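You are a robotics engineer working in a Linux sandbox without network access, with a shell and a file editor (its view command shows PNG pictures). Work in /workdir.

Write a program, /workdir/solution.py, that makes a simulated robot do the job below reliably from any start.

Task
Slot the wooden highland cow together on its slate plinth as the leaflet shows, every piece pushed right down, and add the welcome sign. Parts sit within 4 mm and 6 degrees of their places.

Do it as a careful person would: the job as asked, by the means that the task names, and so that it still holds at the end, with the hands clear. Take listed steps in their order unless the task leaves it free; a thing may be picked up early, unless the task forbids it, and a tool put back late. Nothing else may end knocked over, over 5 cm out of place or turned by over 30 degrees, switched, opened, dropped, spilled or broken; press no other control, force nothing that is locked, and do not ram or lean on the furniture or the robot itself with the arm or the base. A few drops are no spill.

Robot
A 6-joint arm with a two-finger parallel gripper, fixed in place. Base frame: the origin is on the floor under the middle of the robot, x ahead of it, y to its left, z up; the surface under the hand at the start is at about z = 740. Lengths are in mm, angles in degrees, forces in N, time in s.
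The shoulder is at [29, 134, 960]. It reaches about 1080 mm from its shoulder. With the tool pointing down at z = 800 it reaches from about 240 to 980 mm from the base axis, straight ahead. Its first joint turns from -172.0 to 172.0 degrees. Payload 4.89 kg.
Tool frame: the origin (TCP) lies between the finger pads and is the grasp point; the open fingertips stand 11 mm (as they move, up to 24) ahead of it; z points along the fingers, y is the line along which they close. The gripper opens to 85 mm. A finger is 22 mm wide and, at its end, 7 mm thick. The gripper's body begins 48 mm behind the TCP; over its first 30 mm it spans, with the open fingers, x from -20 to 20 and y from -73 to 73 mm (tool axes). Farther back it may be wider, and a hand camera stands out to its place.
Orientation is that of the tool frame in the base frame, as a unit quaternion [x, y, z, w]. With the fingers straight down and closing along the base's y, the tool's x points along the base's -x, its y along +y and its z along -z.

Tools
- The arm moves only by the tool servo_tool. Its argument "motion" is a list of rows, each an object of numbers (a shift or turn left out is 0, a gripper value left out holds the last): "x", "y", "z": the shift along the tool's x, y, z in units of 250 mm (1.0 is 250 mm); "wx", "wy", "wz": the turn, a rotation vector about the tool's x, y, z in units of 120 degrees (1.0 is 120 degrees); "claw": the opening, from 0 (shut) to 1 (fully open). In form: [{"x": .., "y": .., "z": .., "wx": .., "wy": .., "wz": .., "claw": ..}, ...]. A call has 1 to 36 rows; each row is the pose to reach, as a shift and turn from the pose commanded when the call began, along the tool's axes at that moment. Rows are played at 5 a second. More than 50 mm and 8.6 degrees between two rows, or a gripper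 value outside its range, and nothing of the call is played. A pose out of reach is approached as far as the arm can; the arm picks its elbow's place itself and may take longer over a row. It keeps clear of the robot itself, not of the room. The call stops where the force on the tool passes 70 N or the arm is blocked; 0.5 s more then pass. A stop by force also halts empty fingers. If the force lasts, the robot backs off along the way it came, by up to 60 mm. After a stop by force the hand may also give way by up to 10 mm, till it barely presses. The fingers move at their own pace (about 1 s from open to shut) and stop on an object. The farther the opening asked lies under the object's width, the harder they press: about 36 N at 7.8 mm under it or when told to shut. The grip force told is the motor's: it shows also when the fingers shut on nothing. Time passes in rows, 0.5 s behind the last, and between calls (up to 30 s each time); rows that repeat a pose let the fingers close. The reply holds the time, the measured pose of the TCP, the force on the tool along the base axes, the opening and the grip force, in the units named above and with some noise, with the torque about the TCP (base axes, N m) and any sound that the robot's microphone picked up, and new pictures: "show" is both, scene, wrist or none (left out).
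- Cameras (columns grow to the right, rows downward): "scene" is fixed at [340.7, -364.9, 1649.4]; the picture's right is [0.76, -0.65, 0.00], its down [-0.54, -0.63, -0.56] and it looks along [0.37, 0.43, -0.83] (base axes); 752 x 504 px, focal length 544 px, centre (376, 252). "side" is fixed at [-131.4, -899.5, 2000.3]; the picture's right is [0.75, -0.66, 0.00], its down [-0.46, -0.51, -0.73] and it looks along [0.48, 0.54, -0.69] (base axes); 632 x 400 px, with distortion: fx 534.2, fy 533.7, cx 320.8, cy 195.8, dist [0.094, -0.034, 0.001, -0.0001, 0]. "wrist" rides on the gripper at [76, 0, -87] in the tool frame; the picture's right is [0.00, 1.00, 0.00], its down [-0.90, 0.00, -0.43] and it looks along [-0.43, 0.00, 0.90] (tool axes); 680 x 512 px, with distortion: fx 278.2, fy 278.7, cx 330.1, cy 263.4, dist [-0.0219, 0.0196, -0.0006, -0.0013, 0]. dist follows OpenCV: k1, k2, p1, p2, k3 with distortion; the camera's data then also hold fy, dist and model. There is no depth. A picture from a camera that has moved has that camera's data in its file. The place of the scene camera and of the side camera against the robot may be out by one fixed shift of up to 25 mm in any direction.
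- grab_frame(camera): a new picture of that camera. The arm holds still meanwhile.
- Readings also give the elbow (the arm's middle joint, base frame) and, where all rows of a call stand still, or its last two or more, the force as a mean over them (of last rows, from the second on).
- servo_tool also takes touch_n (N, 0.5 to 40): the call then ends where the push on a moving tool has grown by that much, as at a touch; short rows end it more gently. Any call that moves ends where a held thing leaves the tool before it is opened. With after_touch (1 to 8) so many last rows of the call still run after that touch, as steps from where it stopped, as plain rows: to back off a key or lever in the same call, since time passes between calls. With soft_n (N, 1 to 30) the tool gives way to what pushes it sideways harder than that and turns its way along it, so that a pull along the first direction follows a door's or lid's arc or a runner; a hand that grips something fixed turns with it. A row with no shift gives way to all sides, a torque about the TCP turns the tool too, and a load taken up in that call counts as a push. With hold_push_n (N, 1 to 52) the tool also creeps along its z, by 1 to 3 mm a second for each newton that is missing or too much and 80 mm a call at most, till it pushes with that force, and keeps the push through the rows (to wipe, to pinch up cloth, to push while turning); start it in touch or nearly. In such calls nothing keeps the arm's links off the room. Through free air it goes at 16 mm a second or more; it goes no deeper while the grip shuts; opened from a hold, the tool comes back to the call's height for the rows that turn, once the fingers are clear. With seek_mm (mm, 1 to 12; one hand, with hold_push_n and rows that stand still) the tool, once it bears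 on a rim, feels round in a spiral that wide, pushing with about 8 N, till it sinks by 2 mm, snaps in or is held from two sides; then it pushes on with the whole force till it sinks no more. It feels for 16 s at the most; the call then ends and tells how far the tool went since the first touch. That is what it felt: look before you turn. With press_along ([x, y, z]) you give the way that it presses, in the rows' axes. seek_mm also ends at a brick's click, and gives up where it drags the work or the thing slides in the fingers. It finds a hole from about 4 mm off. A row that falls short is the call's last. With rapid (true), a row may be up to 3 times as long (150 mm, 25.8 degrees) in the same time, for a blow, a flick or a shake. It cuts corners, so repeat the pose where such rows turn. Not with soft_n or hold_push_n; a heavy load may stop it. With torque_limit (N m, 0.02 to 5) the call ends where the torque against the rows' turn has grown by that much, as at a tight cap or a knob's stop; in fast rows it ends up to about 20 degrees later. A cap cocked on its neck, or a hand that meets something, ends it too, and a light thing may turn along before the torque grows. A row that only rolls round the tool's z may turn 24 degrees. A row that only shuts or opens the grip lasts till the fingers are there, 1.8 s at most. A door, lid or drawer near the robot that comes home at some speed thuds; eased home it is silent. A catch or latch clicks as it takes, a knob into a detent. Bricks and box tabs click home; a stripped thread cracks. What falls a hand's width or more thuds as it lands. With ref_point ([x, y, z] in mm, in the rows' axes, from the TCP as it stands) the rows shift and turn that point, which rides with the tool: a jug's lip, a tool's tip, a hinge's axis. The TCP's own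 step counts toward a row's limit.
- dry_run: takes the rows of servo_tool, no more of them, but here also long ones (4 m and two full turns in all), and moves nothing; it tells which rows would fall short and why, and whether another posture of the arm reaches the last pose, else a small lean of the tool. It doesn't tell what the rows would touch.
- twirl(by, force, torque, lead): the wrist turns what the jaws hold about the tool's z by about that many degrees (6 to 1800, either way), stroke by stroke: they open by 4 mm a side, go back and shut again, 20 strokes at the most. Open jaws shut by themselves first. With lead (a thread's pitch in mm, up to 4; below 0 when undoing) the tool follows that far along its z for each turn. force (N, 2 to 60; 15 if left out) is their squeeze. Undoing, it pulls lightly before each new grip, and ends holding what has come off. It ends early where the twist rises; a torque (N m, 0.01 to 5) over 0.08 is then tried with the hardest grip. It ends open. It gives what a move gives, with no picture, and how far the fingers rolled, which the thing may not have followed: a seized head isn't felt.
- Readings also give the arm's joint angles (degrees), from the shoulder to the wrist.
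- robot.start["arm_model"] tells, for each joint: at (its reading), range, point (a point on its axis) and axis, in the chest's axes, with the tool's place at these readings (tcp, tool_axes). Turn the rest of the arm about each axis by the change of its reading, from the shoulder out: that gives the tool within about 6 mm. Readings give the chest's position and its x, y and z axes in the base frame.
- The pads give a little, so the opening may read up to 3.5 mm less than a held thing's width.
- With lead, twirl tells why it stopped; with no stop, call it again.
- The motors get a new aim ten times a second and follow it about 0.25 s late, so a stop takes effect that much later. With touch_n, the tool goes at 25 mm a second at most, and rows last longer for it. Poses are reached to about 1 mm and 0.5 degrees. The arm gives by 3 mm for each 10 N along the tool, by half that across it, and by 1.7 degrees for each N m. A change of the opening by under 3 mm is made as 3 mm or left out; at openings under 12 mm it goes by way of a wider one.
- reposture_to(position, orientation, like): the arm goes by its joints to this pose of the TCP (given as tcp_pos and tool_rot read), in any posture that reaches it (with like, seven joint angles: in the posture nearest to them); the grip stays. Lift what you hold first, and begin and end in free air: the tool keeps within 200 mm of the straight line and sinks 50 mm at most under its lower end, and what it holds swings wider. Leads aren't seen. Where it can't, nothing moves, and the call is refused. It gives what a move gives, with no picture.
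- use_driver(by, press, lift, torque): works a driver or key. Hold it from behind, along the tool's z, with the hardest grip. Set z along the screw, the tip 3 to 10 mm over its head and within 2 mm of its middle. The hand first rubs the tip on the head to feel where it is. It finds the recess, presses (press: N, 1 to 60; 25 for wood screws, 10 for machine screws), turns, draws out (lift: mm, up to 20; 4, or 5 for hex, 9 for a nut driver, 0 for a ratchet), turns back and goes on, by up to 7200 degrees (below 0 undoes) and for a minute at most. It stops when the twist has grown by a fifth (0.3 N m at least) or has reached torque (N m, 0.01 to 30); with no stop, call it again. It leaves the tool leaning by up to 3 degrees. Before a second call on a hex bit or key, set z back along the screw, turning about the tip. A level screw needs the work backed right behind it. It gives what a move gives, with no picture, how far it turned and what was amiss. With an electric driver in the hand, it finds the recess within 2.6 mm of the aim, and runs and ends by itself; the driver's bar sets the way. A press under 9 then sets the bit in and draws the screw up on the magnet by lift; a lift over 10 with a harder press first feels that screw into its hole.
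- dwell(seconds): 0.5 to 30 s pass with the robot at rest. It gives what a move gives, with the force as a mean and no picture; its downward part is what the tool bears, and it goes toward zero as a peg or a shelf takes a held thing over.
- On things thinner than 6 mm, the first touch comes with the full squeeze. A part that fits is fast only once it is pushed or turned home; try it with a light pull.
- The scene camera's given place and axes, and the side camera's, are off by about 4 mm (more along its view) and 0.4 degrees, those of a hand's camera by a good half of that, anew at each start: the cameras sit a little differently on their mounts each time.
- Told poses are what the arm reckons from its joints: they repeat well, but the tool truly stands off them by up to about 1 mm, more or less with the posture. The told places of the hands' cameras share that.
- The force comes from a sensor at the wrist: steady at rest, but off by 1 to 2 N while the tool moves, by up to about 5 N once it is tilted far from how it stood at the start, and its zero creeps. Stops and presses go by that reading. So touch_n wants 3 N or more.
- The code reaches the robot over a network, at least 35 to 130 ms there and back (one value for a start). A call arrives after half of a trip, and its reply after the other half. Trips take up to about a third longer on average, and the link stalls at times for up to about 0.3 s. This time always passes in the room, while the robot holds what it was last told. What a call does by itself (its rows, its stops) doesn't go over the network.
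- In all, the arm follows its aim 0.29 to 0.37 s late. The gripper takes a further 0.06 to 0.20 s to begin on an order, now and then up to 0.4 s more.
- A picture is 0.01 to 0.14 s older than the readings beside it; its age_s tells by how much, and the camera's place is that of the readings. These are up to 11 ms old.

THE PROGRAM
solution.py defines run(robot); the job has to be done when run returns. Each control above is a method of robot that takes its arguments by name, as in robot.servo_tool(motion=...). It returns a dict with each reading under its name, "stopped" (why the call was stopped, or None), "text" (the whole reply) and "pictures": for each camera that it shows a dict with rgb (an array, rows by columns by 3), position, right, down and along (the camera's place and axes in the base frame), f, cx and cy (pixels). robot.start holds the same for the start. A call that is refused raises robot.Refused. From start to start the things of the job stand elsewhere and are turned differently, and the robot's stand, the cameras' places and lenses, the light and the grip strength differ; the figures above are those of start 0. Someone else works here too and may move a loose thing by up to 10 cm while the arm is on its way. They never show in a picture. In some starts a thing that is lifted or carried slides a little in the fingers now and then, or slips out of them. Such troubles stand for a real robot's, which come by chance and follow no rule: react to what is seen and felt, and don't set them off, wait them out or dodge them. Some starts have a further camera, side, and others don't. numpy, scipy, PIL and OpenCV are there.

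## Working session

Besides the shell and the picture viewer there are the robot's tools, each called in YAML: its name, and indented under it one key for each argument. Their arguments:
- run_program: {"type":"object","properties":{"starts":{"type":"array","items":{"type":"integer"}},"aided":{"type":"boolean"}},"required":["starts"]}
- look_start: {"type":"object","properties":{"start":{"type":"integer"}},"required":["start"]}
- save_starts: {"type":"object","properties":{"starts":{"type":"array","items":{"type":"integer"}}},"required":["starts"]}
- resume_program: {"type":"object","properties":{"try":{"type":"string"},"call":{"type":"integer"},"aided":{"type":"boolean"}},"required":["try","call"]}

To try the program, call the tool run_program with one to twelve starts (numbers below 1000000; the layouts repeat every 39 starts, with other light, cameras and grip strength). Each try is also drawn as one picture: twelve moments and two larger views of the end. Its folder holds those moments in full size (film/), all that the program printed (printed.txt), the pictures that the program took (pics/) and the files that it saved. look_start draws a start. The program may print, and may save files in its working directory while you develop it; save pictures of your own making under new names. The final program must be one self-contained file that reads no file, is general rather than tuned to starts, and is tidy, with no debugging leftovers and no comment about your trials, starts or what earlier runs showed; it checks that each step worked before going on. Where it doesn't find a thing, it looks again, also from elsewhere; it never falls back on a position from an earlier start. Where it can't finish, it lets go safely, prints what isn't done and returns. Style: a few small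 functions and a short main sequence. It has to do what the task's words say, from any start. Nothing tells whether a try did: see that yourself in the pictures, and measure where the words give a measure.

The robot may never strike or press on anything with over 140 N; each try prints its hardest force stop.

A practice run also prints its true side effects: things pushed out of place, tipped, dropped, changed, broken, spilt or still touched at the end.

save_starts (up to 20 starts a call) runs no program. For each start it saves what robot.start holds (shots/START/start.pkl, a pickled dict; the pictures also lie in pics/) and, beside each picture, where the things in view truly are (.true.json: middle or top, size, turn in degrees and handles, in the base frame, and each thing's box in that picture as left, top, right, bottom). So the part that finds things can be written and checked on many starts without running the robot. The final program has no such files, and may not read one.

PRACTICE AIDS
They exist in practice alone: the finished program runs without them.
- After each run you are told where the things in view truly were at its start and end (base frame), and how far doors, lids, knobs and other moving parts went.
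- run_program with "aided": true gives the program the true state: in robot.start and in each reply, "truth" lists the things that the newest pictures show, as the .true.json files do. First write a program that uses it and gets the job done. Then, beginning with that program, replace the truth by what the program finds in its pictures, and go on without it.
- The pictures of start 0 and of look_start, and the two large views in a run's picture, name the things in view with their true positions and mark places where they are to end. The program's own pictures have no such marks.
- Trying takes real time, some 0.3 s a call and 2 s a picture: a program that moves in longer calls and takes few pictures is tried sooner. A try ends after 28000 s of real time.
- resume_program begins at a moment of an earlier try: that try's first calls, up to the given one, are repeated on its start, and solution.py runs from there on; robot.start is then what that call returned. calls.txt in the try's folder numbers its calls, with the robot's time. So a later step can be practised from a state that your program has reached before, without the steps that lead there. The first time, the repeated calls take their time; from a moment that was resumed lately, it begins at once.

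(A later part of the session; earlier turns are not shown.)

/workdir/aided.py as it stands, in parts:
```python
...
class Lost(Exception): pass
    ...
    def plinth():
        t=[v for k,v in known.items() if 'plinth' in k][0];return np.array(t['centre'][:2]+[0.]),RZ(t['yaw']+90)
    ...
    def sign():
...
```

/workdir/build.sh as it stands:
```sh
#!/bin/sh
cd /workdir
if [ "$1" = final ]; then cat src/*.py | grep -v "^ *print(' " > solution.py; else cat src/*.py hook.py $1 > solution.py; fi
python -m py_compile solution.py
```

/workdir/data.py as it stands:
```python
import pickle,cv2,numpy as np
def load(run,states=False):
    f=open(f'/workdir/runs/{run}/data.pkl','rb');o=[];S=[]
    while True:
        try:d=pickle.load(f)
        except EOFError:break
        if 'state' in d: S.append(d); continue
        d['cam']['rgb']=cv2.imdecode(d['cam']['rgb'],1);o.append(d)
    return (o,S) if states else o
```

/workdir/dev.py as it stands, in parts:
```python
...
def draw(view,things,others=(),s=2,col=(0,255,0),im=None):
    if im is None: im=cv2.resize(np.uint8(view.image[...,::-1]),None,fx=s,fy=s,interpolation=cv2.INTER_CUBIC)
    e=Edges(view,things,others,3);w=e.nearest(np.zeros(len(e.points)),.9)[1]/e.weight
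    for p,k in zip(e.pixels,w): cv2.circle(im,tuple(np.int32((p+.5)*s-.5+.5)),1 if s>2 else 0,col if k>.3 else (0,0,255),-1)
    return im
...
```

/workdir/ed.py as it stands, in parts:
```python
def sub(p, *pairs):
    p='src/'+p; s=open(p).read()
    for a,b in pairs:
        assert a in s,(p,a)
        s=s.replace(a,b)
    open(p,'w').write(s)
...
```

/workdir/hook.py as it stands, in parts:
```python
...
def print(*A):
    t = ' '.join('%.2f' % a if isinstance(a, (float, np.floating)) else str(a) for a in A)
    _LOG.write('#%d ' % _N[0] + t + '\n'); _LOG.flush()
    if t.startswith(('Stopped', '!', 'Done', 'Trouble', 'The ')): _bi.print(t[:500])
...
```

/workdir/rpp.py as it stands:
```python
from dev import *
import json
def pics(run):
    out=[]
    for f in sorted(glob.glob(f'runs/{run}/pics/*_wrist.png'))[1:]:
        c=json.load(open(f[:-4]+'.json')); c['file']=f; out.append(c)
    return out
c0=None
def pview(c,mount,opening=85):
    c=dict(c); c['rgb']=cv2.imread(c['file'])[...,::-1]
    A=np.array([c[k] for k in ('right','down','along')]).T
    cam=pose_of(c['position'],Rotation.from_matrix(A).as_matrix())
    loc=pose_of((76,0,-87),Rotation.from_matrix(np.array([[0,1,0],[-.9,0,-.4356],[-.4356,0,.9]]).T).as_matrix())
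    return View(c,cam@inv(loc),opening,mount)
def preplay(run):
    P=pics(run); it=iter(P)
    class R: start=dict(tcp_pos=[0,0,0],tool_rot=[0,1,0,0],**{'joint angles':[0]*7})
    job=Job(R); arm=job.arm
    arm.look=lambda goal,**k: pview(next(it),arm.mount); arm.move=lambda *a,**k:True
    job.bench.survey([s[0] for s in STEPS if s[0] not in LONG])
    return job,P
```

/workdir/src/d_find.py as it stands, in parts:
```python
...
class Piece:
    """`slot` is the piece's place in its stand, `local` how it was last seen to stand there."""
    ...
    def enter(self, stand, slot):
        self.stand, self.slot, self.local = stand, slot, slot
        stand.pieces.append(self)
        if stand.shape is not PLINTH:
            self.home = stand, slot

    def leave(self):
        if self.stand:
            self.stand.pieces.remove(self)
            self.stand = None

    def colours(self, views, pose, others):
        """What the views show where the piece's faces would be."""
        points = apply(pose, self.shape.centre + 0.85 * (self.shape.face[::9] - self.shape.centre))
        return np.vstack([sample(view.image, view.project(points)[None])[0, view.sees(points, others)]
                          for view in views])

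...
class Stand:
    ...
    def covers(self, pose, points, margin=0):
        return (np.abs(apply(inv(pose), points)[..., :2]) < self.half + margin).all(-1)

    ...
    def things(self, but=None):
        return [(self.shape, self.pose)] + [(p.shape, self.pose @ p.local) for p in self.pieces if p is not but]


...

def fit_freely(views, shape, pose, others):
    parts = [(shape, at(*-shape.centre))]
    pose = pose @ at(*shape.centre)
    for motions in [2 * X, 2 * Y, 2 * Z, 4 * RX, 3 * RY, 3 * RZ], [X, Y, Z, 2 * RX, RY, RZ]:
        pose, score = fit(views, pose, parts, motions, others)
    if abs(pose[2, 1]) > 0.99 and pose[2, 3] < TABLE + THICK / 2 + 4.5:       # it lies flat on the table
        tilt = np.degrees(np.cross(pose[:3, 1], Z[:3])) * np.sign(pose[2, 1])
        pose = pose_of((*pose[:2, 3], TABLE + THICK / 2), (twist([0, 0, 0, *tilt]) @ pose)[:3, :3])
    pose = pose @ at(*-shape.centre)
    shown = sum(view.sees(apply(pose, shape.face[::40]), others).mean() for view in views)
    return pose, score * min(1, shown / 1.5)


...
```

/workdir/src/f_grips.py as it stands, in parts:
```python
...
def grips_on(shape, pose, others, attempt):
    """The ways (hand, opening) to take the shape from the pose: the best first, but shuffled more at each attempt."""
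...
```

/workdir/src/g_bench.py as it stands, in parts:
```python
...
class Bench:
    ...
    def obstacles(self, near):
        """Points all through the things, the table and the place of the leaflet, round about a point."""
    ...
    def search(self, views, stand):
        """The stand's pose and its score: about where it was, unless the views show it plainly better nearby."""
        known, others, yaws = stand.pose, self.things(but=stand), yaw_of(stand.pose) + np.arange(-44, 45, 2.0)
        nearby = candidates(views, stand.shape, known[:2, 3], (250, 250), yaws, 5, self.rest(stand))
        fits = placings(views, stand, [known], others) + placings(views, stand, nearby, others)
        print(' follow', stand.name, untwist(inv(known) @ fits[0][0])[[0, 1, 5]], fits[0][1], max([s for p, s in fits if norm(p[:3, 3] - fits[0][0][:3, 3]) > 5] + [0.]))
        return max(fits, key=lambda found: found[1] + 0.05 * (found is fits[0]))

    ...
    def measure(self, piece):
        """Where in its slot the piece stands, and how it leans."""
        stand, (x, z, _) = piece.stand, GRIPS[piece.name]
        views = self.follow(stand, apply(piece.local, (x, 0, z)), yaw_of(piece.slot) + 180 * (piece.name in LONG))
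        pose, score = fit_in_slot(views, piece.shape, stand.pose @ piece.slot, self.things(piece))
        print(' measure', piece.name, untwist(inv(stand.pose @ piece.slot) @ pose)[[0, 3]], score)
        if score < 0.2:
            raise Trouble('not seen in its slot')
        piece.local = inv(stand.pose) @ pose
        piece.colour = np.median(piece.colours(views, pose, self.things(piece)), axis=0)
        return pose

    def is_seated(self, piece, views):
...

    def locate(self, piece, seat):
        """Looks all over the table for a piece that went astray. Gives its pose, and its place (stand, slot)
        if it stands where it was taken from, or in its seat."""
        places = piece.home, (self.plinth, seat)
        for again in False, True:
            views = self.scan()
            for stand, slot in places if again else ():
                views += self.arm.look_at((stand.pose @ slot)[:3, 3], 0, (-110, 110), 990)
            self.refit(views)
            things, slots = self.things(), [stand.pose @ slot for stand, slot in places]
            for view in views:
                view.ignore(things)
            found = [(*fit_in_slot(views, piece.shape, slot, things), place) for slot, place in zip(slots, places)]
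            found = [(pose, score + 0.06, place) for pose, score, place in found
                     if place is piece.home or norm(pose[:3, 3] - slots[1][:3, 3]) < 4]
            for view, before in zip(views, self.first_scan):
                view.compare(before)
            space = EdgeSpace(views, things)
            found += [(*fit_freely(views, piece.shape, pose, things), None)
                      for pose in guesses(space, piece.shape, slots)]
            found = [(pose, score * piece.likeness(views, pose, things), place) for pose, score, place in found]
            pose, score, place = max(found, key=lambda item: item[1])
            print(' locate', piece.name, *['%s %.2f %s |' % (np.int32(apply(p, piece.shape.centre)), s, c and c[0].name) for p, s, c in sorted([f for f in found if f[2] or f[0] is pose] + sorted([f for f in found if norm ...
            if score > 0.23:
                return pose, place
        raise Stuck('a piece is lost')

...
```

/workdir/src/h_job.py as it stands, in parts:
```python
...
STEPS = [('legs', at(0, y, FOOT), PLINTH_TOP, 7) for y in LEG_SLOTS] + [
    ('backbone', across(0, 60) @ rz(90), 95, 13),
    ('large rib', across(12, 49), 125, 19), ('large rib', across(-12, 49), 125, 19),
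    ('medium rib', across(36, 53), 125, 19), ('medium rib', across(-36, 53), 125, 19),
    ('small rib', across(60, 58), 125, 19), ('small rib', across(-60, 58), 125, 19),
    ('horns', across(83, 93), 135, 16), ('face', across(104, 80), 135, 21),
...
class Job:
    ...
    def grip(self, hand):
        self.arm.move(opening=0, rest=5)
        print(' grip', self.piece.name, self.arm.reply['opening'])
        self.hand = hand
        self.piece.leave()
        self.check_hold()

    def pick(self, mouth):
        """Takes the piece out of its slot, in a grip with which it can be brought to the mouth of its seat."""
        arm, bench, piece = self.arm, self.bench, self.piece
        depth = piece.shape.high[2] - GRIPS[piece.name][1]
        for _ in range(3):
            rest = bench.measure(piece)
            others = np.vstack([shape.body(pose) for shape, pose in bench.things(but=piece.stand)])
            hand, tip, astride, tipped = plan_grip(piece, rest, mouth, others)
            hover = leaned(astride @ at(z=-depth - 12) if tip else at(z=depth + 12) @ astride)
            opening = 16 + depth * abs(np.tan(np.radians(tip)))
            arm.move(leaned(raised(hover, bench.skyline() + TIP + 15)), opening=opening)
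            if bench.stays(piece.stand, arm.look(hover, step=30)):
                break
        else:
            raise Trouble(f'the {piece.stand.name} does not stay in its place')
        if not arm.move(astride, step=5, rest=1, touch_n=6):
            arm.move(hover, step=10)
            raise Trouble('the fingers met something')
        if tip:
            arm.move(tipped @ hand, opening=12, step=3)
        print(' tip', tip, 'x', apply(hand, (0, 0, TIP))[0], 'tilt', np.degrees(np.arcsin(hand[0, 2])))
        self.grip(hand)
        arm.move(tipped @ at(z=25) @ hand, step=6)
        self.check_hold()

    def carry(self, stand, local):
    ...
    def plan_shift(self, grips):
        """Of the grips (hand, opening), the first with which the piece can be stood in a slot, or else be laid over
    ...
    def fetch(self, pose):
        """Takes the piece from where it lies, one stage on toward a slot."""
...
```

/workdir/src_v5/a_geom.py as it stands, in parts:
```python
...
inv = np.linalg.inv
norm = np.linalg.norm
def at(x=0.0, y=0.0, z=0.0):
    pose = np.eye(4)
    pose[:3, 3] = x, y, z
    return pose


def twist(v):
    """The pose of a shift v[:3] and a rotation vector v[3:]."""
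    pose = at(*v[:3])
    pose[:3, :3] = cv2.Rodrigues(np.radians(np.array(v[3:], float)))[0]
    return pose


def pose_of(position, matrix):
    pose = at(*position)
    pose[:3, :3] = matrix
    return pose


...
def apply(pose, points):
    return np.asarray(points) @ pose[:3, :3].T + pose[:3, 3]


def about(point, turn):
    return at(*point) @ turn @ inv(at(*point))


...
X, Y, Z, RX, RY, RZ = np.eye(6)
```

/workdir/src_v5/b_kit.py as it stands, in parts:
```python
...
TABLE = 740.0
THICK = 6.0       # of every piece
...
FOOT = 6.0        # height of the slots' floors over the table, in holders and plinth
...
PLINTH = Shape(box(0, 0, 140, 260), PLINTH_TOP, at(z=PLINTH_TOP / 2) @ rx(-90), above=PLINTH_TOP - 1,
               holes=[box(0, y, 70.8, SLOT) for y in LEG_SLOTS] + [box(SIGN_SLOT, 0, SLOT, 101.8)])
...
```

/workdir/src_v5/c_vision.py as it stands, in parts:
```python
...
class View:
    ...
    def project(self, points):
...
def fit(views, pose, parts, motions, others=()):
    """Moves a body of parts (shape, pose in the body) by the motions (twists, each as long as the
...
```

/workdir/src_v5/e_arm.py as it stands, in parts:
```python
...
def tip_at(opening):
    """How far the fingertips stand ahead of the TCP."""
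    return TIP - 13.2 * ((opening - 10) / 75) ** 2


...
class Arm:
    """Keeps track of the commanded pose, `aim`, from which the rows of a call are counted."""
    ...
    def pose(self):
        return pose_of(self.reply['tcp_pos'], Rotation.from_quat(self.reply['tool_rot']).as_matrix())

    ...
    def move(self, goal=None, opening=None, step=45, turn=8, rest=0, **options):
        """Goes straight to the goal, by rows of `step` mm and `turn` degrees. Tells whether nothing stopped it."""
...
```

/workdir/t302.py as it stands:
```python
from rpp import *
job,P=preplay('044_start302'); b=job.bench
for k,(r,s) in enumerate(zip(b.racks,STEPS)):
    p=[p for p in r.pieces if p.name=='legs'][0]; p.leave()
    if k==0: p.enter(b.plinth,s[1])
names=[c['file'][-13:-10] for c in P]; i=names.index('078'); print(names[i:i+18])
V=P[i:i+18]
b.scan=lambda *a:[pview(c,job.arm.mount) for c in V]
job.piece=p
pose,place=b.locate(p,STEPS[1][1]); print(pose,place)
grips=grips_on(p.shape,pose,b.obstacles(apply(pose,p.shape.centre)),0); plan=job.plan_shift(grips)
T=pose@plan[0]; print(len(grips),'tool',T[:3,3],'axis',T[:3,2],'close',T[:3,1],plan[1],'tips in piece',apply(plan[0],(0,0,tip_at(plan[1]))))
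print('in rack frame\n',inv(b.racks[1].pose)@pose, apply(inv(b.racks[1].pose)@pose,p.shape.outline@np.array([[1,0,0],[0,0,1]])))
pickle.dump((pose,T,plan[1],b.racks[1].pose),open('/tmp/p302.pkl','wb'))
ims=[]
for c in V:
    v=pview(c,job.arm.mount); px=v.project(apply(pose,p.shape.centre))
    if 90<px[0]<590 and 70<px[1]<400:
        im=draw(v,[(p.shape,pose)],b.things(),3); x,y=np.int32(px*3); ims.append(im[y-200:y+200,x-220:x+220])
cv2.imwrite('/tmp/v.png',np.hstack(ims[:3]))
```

View /tmp/v.png

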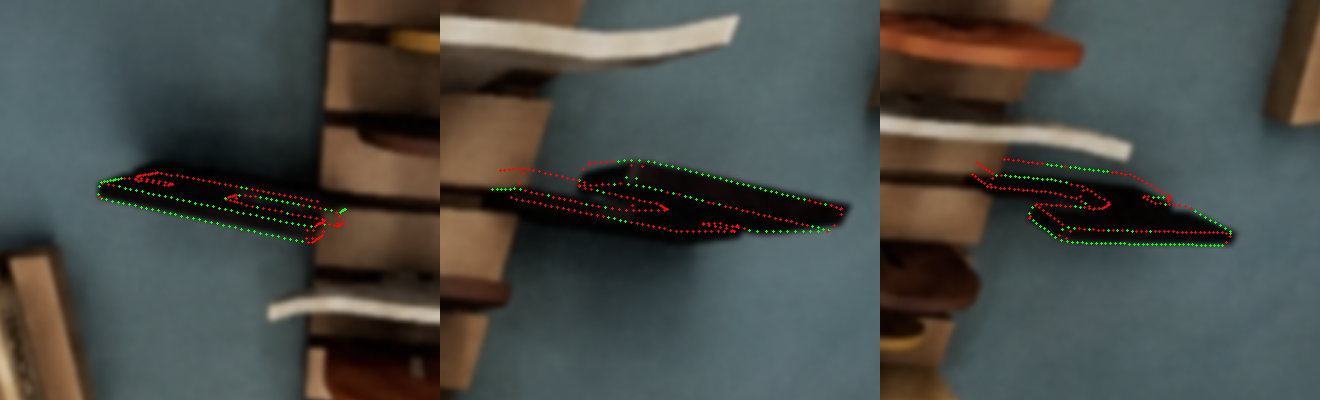

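```bash
cd /workdir && cat > t302b.py <<'E'
from rpp import *
import dev,builtins
job,P=preplay('044_start302'); b=job.bench
dev.print=lambda *a,**k: builtins.print(*a) if a[0] in(' locate',' fetch') else None
for s in STEPS[:-2]:
    p=[p for r in b.stands[1:] for p in r.pieces if p.name==s[0]][0]; p.leave(); p.enter(b.plinth,s[1])
p=[p for r in b.stands[1:] for p in r.pieces if p.name=='tail'][0]; p.leave(); job.piece=p
# runs of 18 scan views
starts=[i for i,c in enumerate(P) if i>30 and norm(np.array(c['position'])-P[0]['position'])<12]
print([P[i]['file'][-13:-10] for i in starts])
b.arm.look_at=lambda *a:[]
rows=[]
for i in starts[-6:]:
    V=P[i:i+18]; b.scan=lambda *a:[pview(c,job.arm.mount) for c in V]
    _ff=[]
    try: pose,place=b.locate(p,STEPS[-2][1])
    except Stuck: pose=None
    c0=apply(pose,p.shape.centre) if pose is not None else np.array((763,-229,759))
    if pose is not None:
        grips=grips_on(p.shape,pose,b.obstacles(c0),0); plan=grips and job.plan_shift(grips)
        if plan: T=pose@plan[0]; print(' grips',len(grips),'axis',T[:3,2].round(2),'close',T[:3,1].round(2),plan[1],'tips',apply(plan[0],(0,0,tip_at(plan[1]))).round())
    ims=[]
    for c in (V[1],V[10],V[13],V[14]):
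        v=pview(c,job.arm.mount); px=v.project(c0)
        im=draw(v,[(p.shape,pose)] if pose is not None else [(PLINTH,b.plinth.pose)],b.things(),3); im=np.pad(im,((400,400),(400,400),(0,0))); x,y=np.int32(px.clip(0,(680,512))*3)+400; ims.append(im[y-110:y+110,x-150:x+150])
    rows.append(np.hstack(ims))
cv2.imwrite('/tmp/v.png',np.vstack(rows))
E
python t302b.py 2>&1 | tail -16 | cut -c1-200
```

```text
 edge [-232.56323273    0.            0.            0.            0.           -0.10845206] [0.34, 0.38, 0.58]
 follow rack [-0.34996236  0.13368837  0.03454908] 0.45328366659544667 0.390000029168395
 follow rack [-0.19630883  0.16941093  0.09088179] 0.4759253454659095 0.4022258351089268
['078', '131', '363', '477', '517', '597', '629', '658', '687', '720', '742']
 locate tail [ 745 -257  743] 0.46 None | [ 833 -269  777] 0.11 rack | [ 833 -269  777] 0.11 rack | up -1.00
 grips 101 axis [-0. -0. -1.] close [ 0.13 -0.99  0.  ] 78.05382386916239 tips [-2. -1. 30.]
 locate tail [ 755 -259  743] 0.45 None | [ 784 -260  768] 0.28 None | [ 834 -269  777] 0.10 rack | up -1.00
 grips 120 axis [ 0.  0. -1.] close [-0.03  1.    0.  ] 60.0 tips [ 0.  0. 31.]
 locate tail [ 755 -258  743] 0.44 None | [ 778 -260  771] 0.28 None | [ 844 -272  777] 0.10 rack | up -1.00
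 grips 120 axis [ 0.  0. -1.] close [-0.03  1.    0.  ] 60.0 tips [ 0.  0. 31.]
 locate tail [ 755 -258  743] 0.47 None | [ 767 -257  792] 0.29 None | [ 835 -266  777] 0.09 rack | up 1.00
 grips 120 axis [ 0.  0. -1.] close [-0.04  1.    0.  ] 60.0 tips [ 0. -0. 31.]
 locate tail [ 764 -230  760] 0.39 None | [ 787 -235  774] 0.25 None | [ 842 -271  777] 0.09 rack | up -0.74
 grips 120 axis [ 0.22  0.64 -0.74] close [ 0.97 -0.09  0.2 ] 76.0 tips [-0. -1. 32.]
 locate tail [ 764 -229  760] 0.38 None | [ 784 -233  779] 0.25 None | [ 836 -266  777] 0.10 rack | up -0.73
 grips 119 axis [ 0.21  0.65 -0.73] close [ 0.98 -0.1   0.19] 76.0 tips [-0. -1. 32.]
```

View /tmp/v.png

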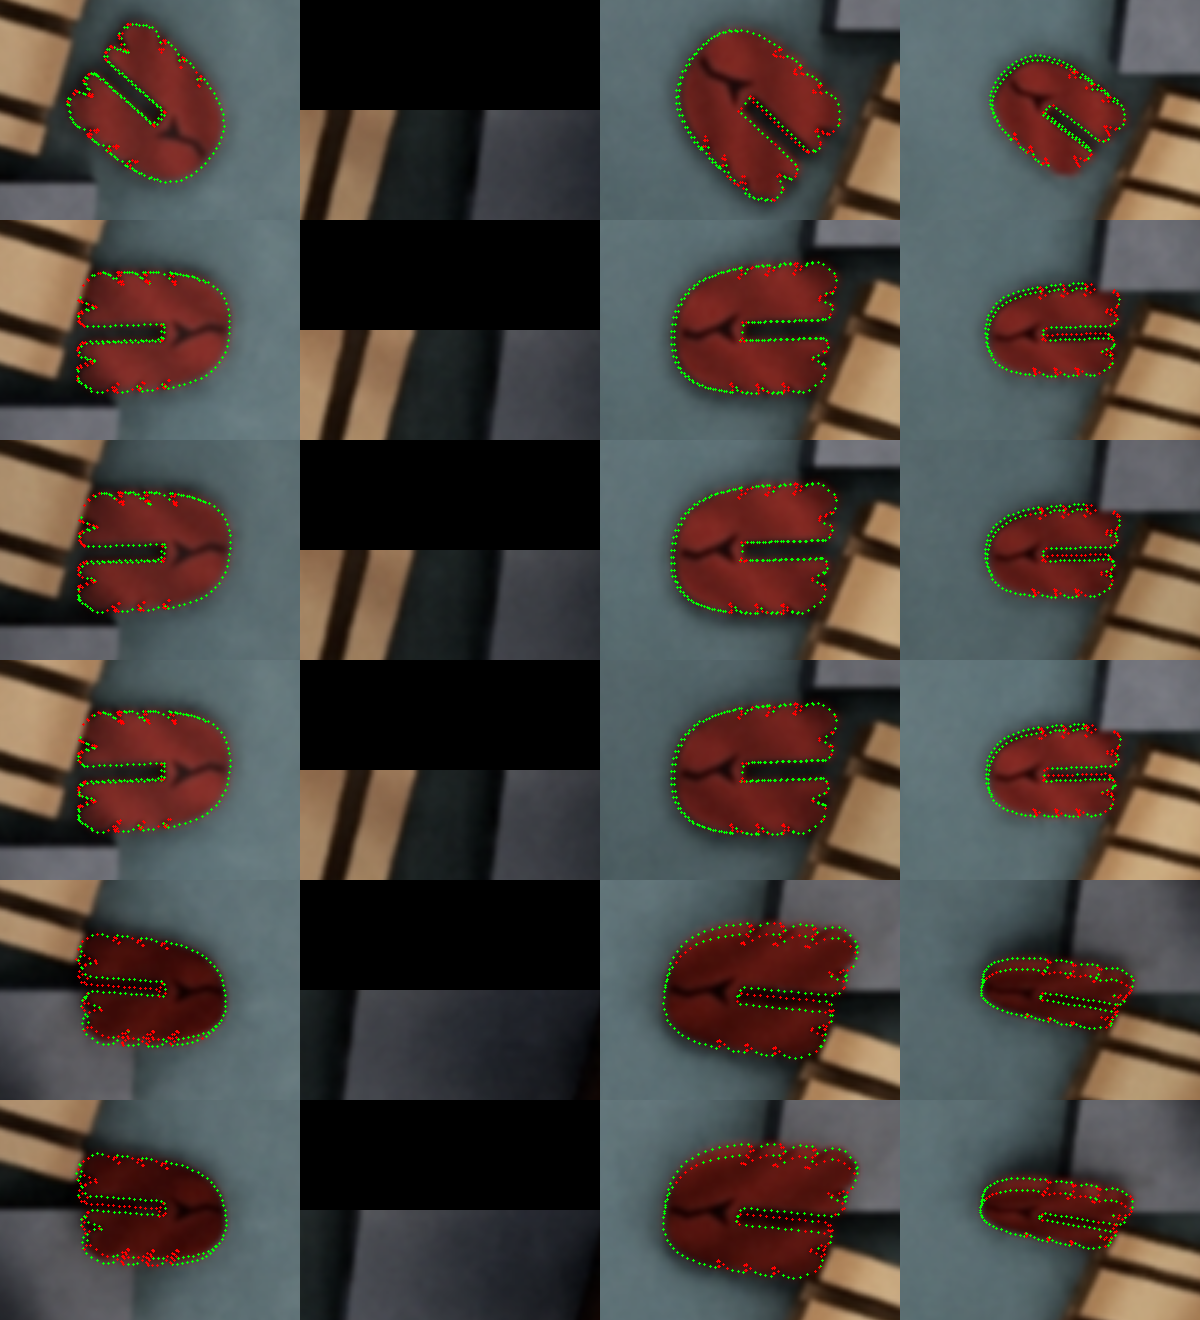

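```bash
cd /workdir && python - <<'E'
from ed import *
sub('g_bench.py',
('"""Where in its slot the piece stands, and how it leans."""','"""The pose in which the piece stands in its slot, and the colour seen there."""'),
('''        piece.colour = np.median(piece.colours(views, pose, self.things(piece)), axis=0)
        return pose
''','''        return pose, np.median(piece.colours(views, pose, self.things(piece)), axis=0)
'''),
('''    def locate(self, piece, seat):
''','''    def align(self, views, shape, pose):
        """Brings a piece that reaches into a slot in line with that slot, so that a grip won't jam it there."""
        body = apply(pose, shape.face)
        for stand in self.stands[1:] if abs(pose[2, 1]) < 0.25 else ():
            inside = body[stand.covers(stand.pose, body) & (body[:, 2] < TABLE + 16)]
            for slot in (stand.pose @ slot for slot in stand.slots or [at(z=FOOT)]) if len(inside) > 10 else ():
                local = inv(slot) @ pose
                if abs(local[1, 1]) > 0.96 and abs(apply(inv(slot), inside)[:, 1].mean()) < 12:
                    local = squared(local, shape.centre, Y, 0)
                    found, _ = fit(views, slot, [(shape, local)], [4 * X, 4 * Z, 4 * RX, 4 * RY], self.things())
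                    return found @ local
        return pose

    def locate(self, piece, seat):
'''),
('''            if score > 0.23:
                return pose, place
''','''            if score > 0.23:
                return pose if place else self.align(views, piece.shape, pose), place
'''))
sub('d_find.py',
('''def fit_freely(views, shape, pose, others):
''','''def squared(pose, centre, way, height):
    """The pose turned about a piece's centre till its face looks along the way, with that centre so far along it."""
    point, way = apply(pose, centre), way[:3]
    tilt = np.degrees(np.cross(pose[:3, 1], way)) * np.sign(pose[:3, 1] @ way)
    return at(*(height - point @ way) * way) @ about(point, twist([0, 0, 0, *tilt])) @ pose


def fit_freely(views, shape, pose, others):
'''),
('''        tilt = np.degrees(np.cross(pose[:3, 1], Z[:3])) * np.sign(pose[2, 1])
        pose = pose_of((*pose[:2, 3], TABLE + THICK / 2), (twist([0, 0, 0, *tilt]) @ pose)[:3, :3])
''','''        pose = squared(pose, (0, 0, 0), Z, TABLE + THICK / 2)
'''))
sub('h_job.py',
('            rest = bench.measure(piece)\n','            rest, colour = bench.measure(piece)\n'),
('''        self.grip(hand)
        arm.move(tipped @ at(z=25) @ hand, step=6)
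''','''        self.grip(hand)
        piece.colour = colour       # only the grip makes sure that it was the piece that was seen
        arm.move(tipped @ at(z=25) @ hand, step=6)
'''))
s=open('t302.py').read()
s=s.replace("ims=[]","""st=dict(stands=[(x.pose.tolist(),[(q.name,q.slot.tolist(),q.local.tolist()) for q in x.pieces]) for x in b.stands],edge=b.edge.tolist(),mount=job.arm.mount.tolist(),pose=pose.tolist(),home=p.home[1].tolist())
open('/tmp/st302.txt','w').write(repr(st))
ims=[]""").replace(", apply(inv(b.racks[1].pose)@pose,p.shape.outline@np.array([[1,0,0],[0,0,1]])))",")")
open('t302.py','w').write(s)
E
python t302.py | tail -12 | cut -c1-200; cat x5.py | head -40
```

```text
 follow sign's holder [ 0.19855424  0.05951606 -0.0040415 ] 0.5609182656484876 0.27357048154258573
 locate legs [ 885 -387  776] 0.32 None | [ 875 -404  776] 0.24 None | [ 793 -384  793] 0.14 rack | [ 841 -155  793] 0.11 plinth | up -0.09
[[   0.1215513    -0.07512768    0.98973788  837.9618953 ]
 [  -0.02384233   -0.99706476   -0.07275572 -385.51775107]
 [   0.99229874   -0.01475409   -0.12298574  783.57118495]
 [   0.            0.            0.            1.        ]] None
69 tool [ 900.77430185 -390.64669634  810.3393754 ] axis [ 0.13875348  0.00419935 -0.99031804] close [-0.07512768 -0.99706476 -0.01475409] 16 tips in piece [11.02545481  0.         65.49043077]
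in rack frame
 [[ 0.12300253  0.00023296  0.99240631 42.36116724]
 [-0.01461341 -0.99989112  0.00204596 -0.57886236]
 [ 0.99229874 -0.01475409 -0.12298574 43.57118495]
 [ 0.          0.          0.          1.        ]]


_grip0 = Job.grip
def _g2(self, hand):
    if getattr(self, 'fake', None):
        dx, dz, a = self.fake; self.fake = None
        rest = self.arm.aim @ inv(hand)
        self.arm.move(rest @ at(dx, 0, dz) @ about((38, 0, 25), ry(a)) @ hand, step=5, rest=1)
        print('! SLIDE', dx, dz, a)
    _grip0(self, hand)
Job.grip = _g2
def run(robot):
    job = Job(robot); arm = job.arm
    job.bench.survey([step[0] for step in STEPS if step[0] not in LONG])
    job.fake = {(84,-10):(3,2,0),(79,0):(6,3,3.7),(79,-10):(8,2,-2)}.get(tuple(np.rint(job.plinth.pose[:2,3]/10).astype(int)),(2,3,-3))
    job.add(*STEPS[-2])
    job.let_go()
```

View /tmp/v.png

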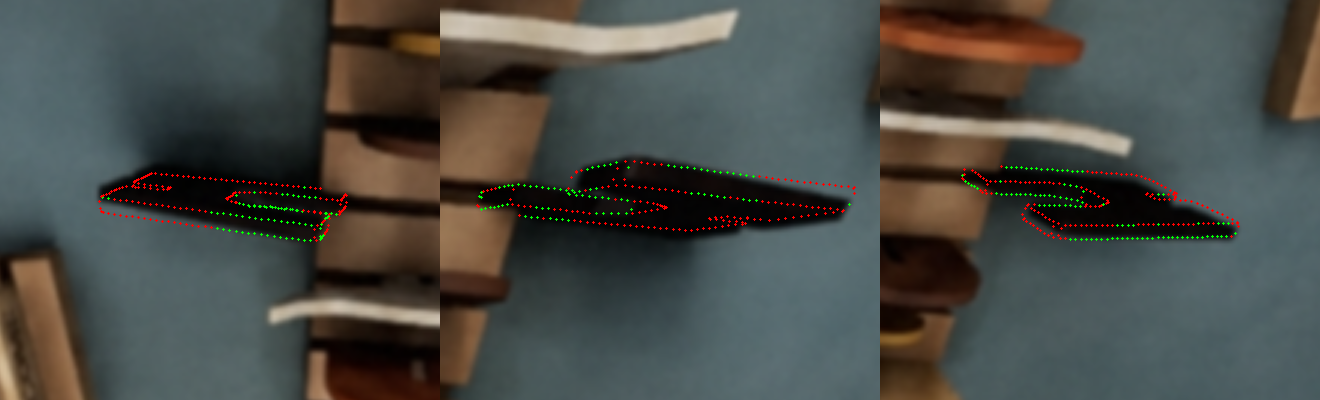

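```bash
cd /workdir && cat > mk6.py <<'E'
import sys
old='[[0.16715894,-0.15453154,0.97374425,838.77980646],[-0.11658153,-0.98380955,-0.13611577,-380.89179894],[0.97901308,-0.09076761,-0.18246808,785.27999552],[0,0,0,1]]'
open('x6.py','w').write('''

ST = %s
POSE = %s
_m2 = Arm.move
def _m3(self, *a, **k):
    k['show'] = k.get('show', 'scene')
    ok = _m2(self, *a, **k); r = self.reply
    print(' mv', _sys._getframe(1).f_code.co_name, r['tcp_pos'], r['opening'], r['contact_force'], [(t['name'][:9], t['centre'], t['yaw'], t['tilt']) for t in r.get('truth', []) if t['centre'][1] < -250 and t['name'][:9] in ('pair of l', 'slotted h', 'cow tail')])
    return ok
Arm.move = _m3
def run(robot):
    job = Job(robot); b = job.bench; job.arm.mount[:] = ST['mount']; b.edge = np.array(ST['edge'])
    for x, (pose, ps) in zip(b.stands, ST['stands']):
        x.pose = np.array(pose); x.pieces = []
        for n, s, l in ps: Piece(n, x, np.array(s)).local = np.array(l)
    job.piece = Piece('legs', b.racks[1], np.array(ST['home'])); job.piece.leave()
    try: job.fetch(np.array(POSE))
    except Trouble as t: print('! ', t)
''' % (open('/tmp/st302.txt').read(), old if sys.argv[1]=='old' else "ST['pose']"))
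E
python mk6.py old && ./build.sh x6.py
```

```text
(no output)
```

resume_program:
  try: "044_start302"
  call: 78
  aided: true

```text
start 302: the program ran to its end; ended at 257 s after 24 calls; force stops 0; side effects: none; picture: runs/046_start302/film.png
truly, at the start (base frame, mm): large rib middle [723.0, 252.0, 794.0], turned 14.0 degrees; pair of legs middle [731.0, 219.0, 790.0], turned 14.0 degrees; cow face middle [739.0, 186.0, 780.0], turned 14.0 degrees; small rib middle [747.0, 153.0, 783.0], turned 14.0 degrees; cow muzzle middle [755.0, 120.0, 767.0], turned 14.0 degrees; medium rib middle [763.0, 87.0, 789.0], turned 14.0 degrees; cow tail middle [803.0, -280.0, 778.0], turned -4.0 degrees; medium rib middle [801.0, -314.0, 789.0], turned -4.0 degrees; pair of horns middle [798.0, -348.0, 783.0], turned -4.0 degrees; pair of legs middle [796.0, -382.0, 790.0], turned -4.0 degrees; small rib middle [793.0, -415.0, 783.0], turned -4.0 degrees; cow fringe middle [791.0, -449.0, 769.0], turned -4.0 degrees; large rib middle [788.0, -483.0, 794.0], turned -4.0 degrees; cow backbone middle [951.0, 181.0, 783.0], turned -82.0 degrees; welcome sign middle [987.0, -296.0, 765.0], turned -84.0 degrees
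truly, at the end (base frame, mm): large rib middle [723.0, 252.0, 794.0], turned 14.0 degrees; pair of legs middle [840.0, -62.0, 791.0], turned 0.0 degrees; cow face middle [739.0, 186.0, 780.0], turned 14.0 degrees; small rib middle [747.0, 153.0, 783.0], turned 14.0 degrees; cow muzzle middle [755.0, 120.0, 767.0], turned 14.0 degrees; medium rib middle [763.0, 87.0, 789.0], turned 14.0 degrees; cow tail middle [803.0, -279.0, 778.0], turned -4.0 degrees; medium rib middle [801.0, -313.0, 789.0], turned -4.0 degrees; pair of horns middle [798.0, -347.0, 783.0], turned -4.0 degrees; pair of legs middle [620.0, 258.0, 743.0], turned 31.0 degrees; small rib middle [793.0, -414.0, 783.0], turned -4.0 degrees; cow fringe middle [791.0, -448.0, 769.0], turned -4.0 degrees; large rib middle [789.0, -482.0, 794.0], turned -4.0 degrees; cow backbone middle [951.0, 181.0, 783.0], turned -82.0 degrees; welcome sign middle [987.0, -296.0, 765.0], turned -84.0 degrees; slotted holder middle [743.0, 170.0, 749.0], turned -76.0 degrees
```

```bash
cd /workdir && cut -c1-260 runs/046_start302/log.txt | head -16; sed -n 78,92p runs/044_start302/calls.txt | tr '\n' ';'; echo; cat runs/046_start302/calls.txt | sed -n 78,92p | tr '\n' ';'
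```

```text
#0  fetch 52  axis [ 0.09  0.08 -0.99] at [26.74  0.   40.57] 16 to None [580.94 223.09 743.  ] [ 0.71  0.71 -0.  ]
#1  mv unwind [650.7, 360.2, 1035.0] 85.10 [-0.1, -0.3, 0.0] [('cow tail', [803.0, -280.0, 778.0], -4.0, 0), ('pair of l', [883.0, -390.0, 776.0], 174.0, 99)]
#2  mv swing [872.8, -392.5, 1037.6] 85.10 [0.2, 0.6, -1.1] [('cow tail', [803.0, -280.0, 778.0], -4.0, 0), ('pair of l', [883.0, -390.0, 776.0], 174.0, 99), ('slotted h', [796.0, -382.0, 749.0], -94.0, 0)]
#3  mv swing [874.0, -392.3, 1037.2] 85.10 [0.3, 0.5, -0.4] [('cow tail', [803.0, -280.0, 778.0], -4.0, 0), ('pair of l', [883.0, -390.0, 776.0], 174.0, 99), ('slotted h', [796.0, -382.0, 749.0], -94.0, 0)]
#4  mv settle [877.7, -394.7, 859.6] 16.00 [0.4, 0.1, 0.5] [('cow tail', [803.0, -280.0, 778.0], -4.0, 0), ('pair of l', [883.0, -390.0, 776.0], 174.0, 99), ('slotted h', [796.0, -382.0, 749.0], -94.0, 0)]
#5  mv fetch [880.7, -391.9, 829.5] 16.00 [-0.2, 0.2, 0.7] [('cow tail', [803.0, -280.0, 778.0], -4.0, 0), ('pair of l', [883.0, -390.0, 776.0], 174.0, 99), ('slotted h', [796.0, -382.0, 749.0], -94.0, 0)]
#6  mv grip [880.7, -392.1, 829.5] 6.50 [-0.4, -0.6, 0.8] [('cow tail', [803.0, -280.0, 778.0], -4.0, 0), ('pair of l', [883.0, -391.0, 776.0], 173.0, 99), ('slotted h', [796.0, -382.0, 749.0], -94.0, 0)]
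#6  grip legs 6.50
#7  mv fetch [878.1, -394.7, 858.9] 6.10 [0.4, 0.2, -0.4] [('cow tail', [803.0, -279.0, 778.0], -4.0, 0), ('pair of l', [881.0, -392.0, 805.0], 158.0, 99), ('slotted h', [796.0, -381.0, 749.0], -94.0, 0)]
#8  mv rise [874.0, -392.1, 1036.4] 6.10 [0.3, 0.2, -0.9] [('cow tail', [803.0, -279.0, 778.0], -4.0, 0), ('pair of l', [884.0, -393.0, 983.0], -153.0, 90), ('slotted h', [796.0, -381.0, 749.0], -94.0, 0)]
#9  mv unwind [870.1, -390.4, 1036.6] 6.10 [0.2, 0.1, -1.1] [('cow tail', [803.0, -279.0, 778.0], -4.0, 0), ('pair of l', [882.0, -395.0, 984.0], -24.0, 114), ('slotted h', [796.0, -381.0, 749.0], -94.0, 0)]
#10  mv turn_over [670.0, 60.5, 1080.9] 6.10 [0.1, 0.0, -0.6] [('cow tail', [803.0, -279.0, 778.0], -4.0, 0)]
#11  mv turn_over [670.6, 60.2, 1080.2] 6.10 [-3.2, 0.8, 3.7] [('cow tail', [803.0, -279.0, 778.0], -4.0, 0)]
#12  mv swing [670.0, 59.4, 1080.0] 6.10 [-0.5, 0.5, 1.8] [('cow tail', [803.0, -279.0, 778.0], -4.0, 0)]
#13  mv swing [580.8, 223.0, 1034.9] 6.10 [-0.2, 0.3, 1.5] [('cow tail', [803.0, -279.0, 778.0], -4.0, 0)]
#14  mv settle [580.8, 223.7, 758.1] 6.10 [0.0, 0.6, 2.5] [('cow tail', [803.0, -279.0, 778.0], -4.0, 0)]
78 188.9 s servo_tool;79 218.0 s servo_tool;80 222.3 s servo_tool;81 223.8 s servo_tool;82 228.2 s servo_tool;83 230.7 s servo_tool;84 233.0 s servo_tool;85 234.6 s servo_tool;86 236.3 s servo_tool;87 238.0 s servo_tool;88 241.3 s servo_tool;89 244.7 s servo_tool;90 247.8 s reposture_to;91 251.4 s servo_tool;92 253.8 s servo_tool;
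78 188.9 s servo_tool;79 191.8 s servo_tool;80 196.2 s servo_tool;81 200.9 s servo_tool;82 203.1 s servo_tool;83 205.6 s servo_tool;84 208.0 s servo_tool;85 209.5 s servo_tool;86 211.1 s servo_tool;87 215.9 s servo_tool;88 218.9 s servo_tool;89 222.4 s servo_tool;90 225.6 s reposture_to;91 228.9 s servo_tool;92 230.8 s servo_tool;
```

```bash
cd /workdir && cat > solution.py <<'E'
def run(robot):
    r = robot.start
    print(r['tcp_pos'], r['tool_rot'], r['opening'], r['contact_force'], r['stopped'])
    r = robot.servo_tool(motion=[{}, {}], show='both')
    print(r['contact_force'], [(t['name'][:9], t['centre'], t['yaw'], t['tilt']) for t in r['truth'] if t['centre'][1] < -200])
E
```

```text
(no output)
```

resume_program:
  try: "044_start302"
  call: 85
  aided: true

```text
start 302: the program ran to its end; ended at 236 s after 1 calls; force stops 0; side effects: cow legs is still touched; picture: runs/047_start302/film.png
truly, at the start (base frame, mm): large rib middle [723.0, 252.0, 794.0], turned 14.0 degrees; pair of legs middle [731.0, 219.0, 790.0], turned 14.0 degrees; cow face middle [739.0, 186.0, 780.0], turned 14.0 degrees; small rib middle [747.0, 153.0, 783.0], turned 14.0 degrees; cow muzzle middle [755.0, 120.0, 767.0], turned 14.0 degrees; medium rib middle [763.0, 87.0, 789.0], turned 14.0 degrees; cow tail middle [803.0, -280.0, 778.0], turned -4.0 degrees; medium rib middle [801.0, -314.0, 789.0], turned -4.0 degrees; pair of horns middle [798.0, -348.0, 783.0], turned -4.0 degrees; pair of legs middle [796.0, -382.0, 790.0], turned -4.0 degrees; small rib middle [793.0, -415.0, 783.0], turned -4.0 degrees; cow fringe middle [791.0, -449.0, 769.0], turned -4.0 degrees; large rib middle [788.0, -483.0, 794.0], turned -4.0 degrees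; cow backbone middle [951.0, 181.0, 783.0], turned -82.0 degrees; welcome sign middle [987.0, -296.0, 765.0], turned -84.0 degrees
truly, at the end (base frame, mm): large rib middle [723.0, 252.0, 794.0], turned 14.0 degrees; pair of legs middle [840.0, -62.0, 791.0], turned 0.0 degrees; cow face middle [739.0, 186.0, 780.0], turned 14.0 degrees; small rib middle [747.0, 153.0, 783.0], turned 14.0 degrees; cow muzzle middle [755.0, 120.0, 767.0], turned 14.0 degrees; medium rib middle [763.0, 87.0, 789.0], turned 14.0 degrees; cow tail middle [804.0, -272.0, 814.0], turned -11.0 degrees; medium rib middle [796.0, -307.0, 820.0], turned -11.0 degrees; pair of horns middle [791.0, -339.0, 809.0], turned -11.0 degrees; pair of legs middle [873.0, -387.0, 801.0], turned 106.0 degrees; small rib middle [780.0, -405.0, 798.0], turned -11.0 degrees; cow fringe middle [776.0, -434.0, 780.0], turned -11.0 degrees; large rib middle [767.0, -474.0, 799.0], turned -11.0 degrees; cow backbone middle [951.0, 181.0, 783.0], turned -82.0 degrees; welcome sign middle [987.0, -296.0, 765.0], turned -84.0 degrees; slotted holder middle [789.0, -365.0, 771.0], turned -100.0 degrees
[891.6, -400.0, 838.1] [0.967, -0.114, 0.193, -0.117] 6.1 [1.6, 0.1, -2.2] None
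[0.7, 0.3, -2.1] [('cow tail', [804.0, -272.0, 814.0], -11.0, 15), ('medium ri', [796.0, -307.0, 820.0], -11.0, 15), ('pair of h', [791.0, -339.0, 809.0], -11.0, 15), ('pair of l', [873.0, -387.0, 801.0], 106.0, 97), ('small rib', [780.0, -405.0, 798.0], -11.0, 15), ('cow fring', [776.0, -434.0, 780.0], -11.0, 10), ('large rib', [767.0, -474.0, 799.0], -11.0, 15), ('welcome s', [987.0, -296.0, 765.0], -84.0, 0), ('slotted h', [789.0, -365.0, 771.0], -100.0, 10)]
```

```bash
cd /workdir; cat > solution.py <<'E'
def run(robot):
    def show(tag, r):
        print(tag, r['tcp_pos'][2], r['opening'], r['contact_force'], [(k, v) for k, v in r.items() if 'mean' in k], [(t['centre'][2], t['tilt']) for t in r.get('truth', []) if t['centre'][1] < -200 and 'slotted' in t['name']])
    show('start', robot.start)
    show('dwell', robot.dwell(seconds=1))
    for z in (-5, -5):
        show('up', robot.servo_tool(motion=[{'z': z / 250}] * 4, show='scene'))
        show('dwell', robot.dwell(seconds=1))
    show('down', robot.servo_tool(motion=[{'z': 5 / 250}] + [{'z': 10 / 250}] * 3))
    show('open', robot.servo_tool(motion=[{'claw': 16 / 85}] * 4))
    for z in (-30, -30, 30, -10, 10):
        show('move %d' % z, robot.servo_tool(motion=[{'z': z / 500}] + [{'z': z / 250}] * 4, show='scene'))
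        r = robot.dwell(seconds=1); show('dwell', r)
    print(r['text'][:500])
E
```

```text
(no output)
```

resume_program:
  try: "044_start302"
  call: 84
  aided: true

```text
start 302: the program ran to its end; ended at 260 s after 17 calls; force stops 0; side effects: none; picture: runs/048_start302/film.png
truly, at the start (base frame, mm): large rib middle [723.0, 252.0, 794.0], turned 14.0 degrees; pair of legs middle [731.0, 219.0, 790.0], turned 14.0 degrees; cow face middle [739.0, 186.0, 780.0], turned 14.0 degrees; small rib middle [747.0, 153.0, 783.0], turned 14.0 degrees; cow muzzle middle [755.0, 120.0, 767.0], turned 14.0 degrees; medium rib middle [763.0, 87.0, 789.0], turned 14.0 degrees; cow tail middle [803.0, -280.0, 778.0], turned -4.0 degrees; medium rib middle [801.0, -314.0, 789.0], turned -4.0 degrees; pair of horns middle [798.0, -348.0, 783.0], turned -4.0 degrees; pair of legs middle [796.0, -382.0, 790.0], turned -4.0 degrees; small rib middle [793.0, -415.0, 783.0], turned -4.0 degrees; cow fringe middle [791.0, -449.0, 769.0], turned -4.0 degrees; large rib middle [788.0, -483.0, 794.0], turned -4.0 degrees; cow backbone middle [951.0, 181.0, 783.0], turned -82.0 degrees; welcome sign middle [987.0, -296.0, 765.0], turned -84.0 degrees
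truly, at the end (base frame, mm): large rib middle [723.0, 252.0, 794.0], turned 14.0 degrees; pair of legs middle [840.0, -62.0, 791.0], turned 0.0 degrees; cow face middle [739.0, 186.0, 780.0], turned 14.0 degrees; small rib middle [747.0, 153.0, 783.0], turned 14.0 degrees; cow muzzle middle [755.0, 120.0, 767.0], turned 14.0 degrees; medium rib middle [763.0, 87.0, 789.0], turned 14.0 degrees; cow tail middle [813.0, -267.0, 778.0], turned -10.0 degrees; medium rib middle [807.0, -304.0, 789.0], turned -10.0 degrees; pair of horns middle [802.0, -337.0, 783.0], turned -10.0 degrees; pair of legs middle [884.0, -382.0, 776.0], turned 171.0 degrees; small rib middle [791.0, -404.0, 783.0], turned -10.0 degrees; cow fringe middle [786.0, -435.0, 769.0], turned -10.0 degrees; large rib middle [780.0, -468.0, 794.0], turned -10.0 degrees; cow backbone middle [951.0, 181.0, 783.0], turned -82.0 degrees; welcome sign middle [987.0, -296.0, 765.0], turned -84.0 degrees; slotted holder middle [797.0, -368.0, 749.0], turned -100.0 degrees
start 812.1 8.4 [2.4, -0.8, 2.3] [('mean force', [1.71, -0.78, 1.63])] [(749.0, 0)]
dwell 812.1 8.4 [2.0, -0.7, 2.2] [('mean force', [2.11, -0.74, 2.31])] [(749.0, 0)]
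up 815.7 8.0 [1.3, -1.2, -1.3] [('mean force', [1.57, -0.63, -0.95])] [(753.0, 2)]
dwell 815.8 8.0 [1.2, -0.7, -1.0] [('mean force', [1.21, -0.96, -1.22])] [(753.0, 2)]
up 820.1 7.2 [2.0, 0.3, -0.4] [('mean force', [2.0, 0.19, -0.57])] [(757.0, 4)]
dwell 820.1 7.2 [2.0, 0.3, -0.3] [('mean force', [2.14, 0.39, -0.33])] [(757.0, 4)]
down 812.5 8.4 [0.1, 1.4, 3.1] [('mean force', [-0.2, 1.0, 2.04])] [(750.0, 0)]
open 811.4 16.0 [0.8, -0.3, 0.4] [('mean force', [0.71, 0.24, 0.82])] [(749.0, 0)]
move -30 838.9 16.0 [0.9, 0.4, 0.1] [('mean force', [0.73, 0.47, 0.17])] [(749.0, 0)]
dwell 838.9 16.0 [0.7, 0.3, 0.2] [('mean force', [0.94, 0.29, 0.1])] [(749.0, 0)]
move -30 865.6 16.0 [0.7, 0.0, 0.1] [('mean force', [0.66, 0.35, 0.06])] [(749.0, 0)]
dwell 865.5 16.0 [0.7, 0.2, -0.2] [('mean force', [0.78, 0.32, 0.01])] [(749.0, 0)]
move 30 838.7 16.0 [1.0, 0.3, 0.6] [('mean force', [0.9, 0.35, 0.55])] [(749.0, 0)]
dwell 838.7 16.0 [0.7, 0.4, 0.7] [('mean force', [0.82, 0.42, 0.57])] [(749.0, 0)]
move -10 847.7 16.0 [0.9, 0.5, 0.1] [('mean force', [0.96, 0.32, 0.0])] [(749.0, 0)]
dwell 847.6 16.0 [0.9, 0.5, -0.1] [('mean force', [0.97, 0.22, -0.02])] [(749.0, 0)]
move 10 838.2 16.0 [0.7, -0.1, 0.5] [('mean force', [0.91, 0.16, 0.58])] [(749.0, 0)]
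dwell 838.2 16.0 [1.1, 0.1, 0.6] [('mean force', [0.87, 0.14, 0.59])] [(749.0, 0)]
clock: 260.5
tcp_pos: [890.8, -399.6, 838.2]
tool_rot: [0.968, -0.114, 0.19, -0.115]
contact_force: [1.1, 0.1, 0.6]
mean force: [0.87, 0.14, 0.59]
moment: [-0.03, 0.17, 0.01]
opening: 16.0
grasp_force: 0.0
joint angles: [-40.1, 62.5, 0.0, 45.3, 119.5, 66.9, 155.8]
elbow: [352.8, -237.0, 1156.0]
chest position: [-0.1, 0.2, 960.0]
chest axes: [[1.0, 0.0, 0.0], [0.0, 1.0, 0.0], [0.0, 0.0, 1.0]]
```

```bash
cd /workdir && python - <<'E'
import glob,re
o=[]
for f in sorted(glob.glob('runs/0[34]*/log.txt')):
    pend=False
    for l in open(f):
        if ' fetch ' in l and ' 16 to ' in l: pend=True; lev=re.search(r'axis \[ *(\S+) +(\S+) +(\S+?) *\]',l)[3]
        elif pend and (m:=re.search(r' grip \D+ ([\d.]+)',l)): o.append((float(m[1]),float(lev))); pend=False
        elif 'Trouble' in l: pend=False
print(sorted(o))
E
```

```text
[(0.0, -1.0), (0.0, -0.99), (0.0, -0.99), (0.0, -0.94), (0.0, -0.93), (0.0, -0.92), (0.0, -0.9), (0.0, -0.71), (0.0, 0.0), (5.9, -1.0), (5.9, -0.89), (5.9, -0.03), (5.9, -0.02), (5.9, -0.0), (5.9, 0.0), (5.9, -0.0), (5.9, 0.0), (5.9, -0.0), (5.9, 0.01), (5.9, 0.01), (5.9, 0.02), (6.0, -0.04), (6.0, -0.0), (6.0, 0.0), (6.1, -0.01), (6.1, 0.0), (6.1, 0.0), (6.1, -0.0), (6.5, -0.99), (8.6, -0.76), (9.0, -0.94), (9.1, -0.73)]
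```

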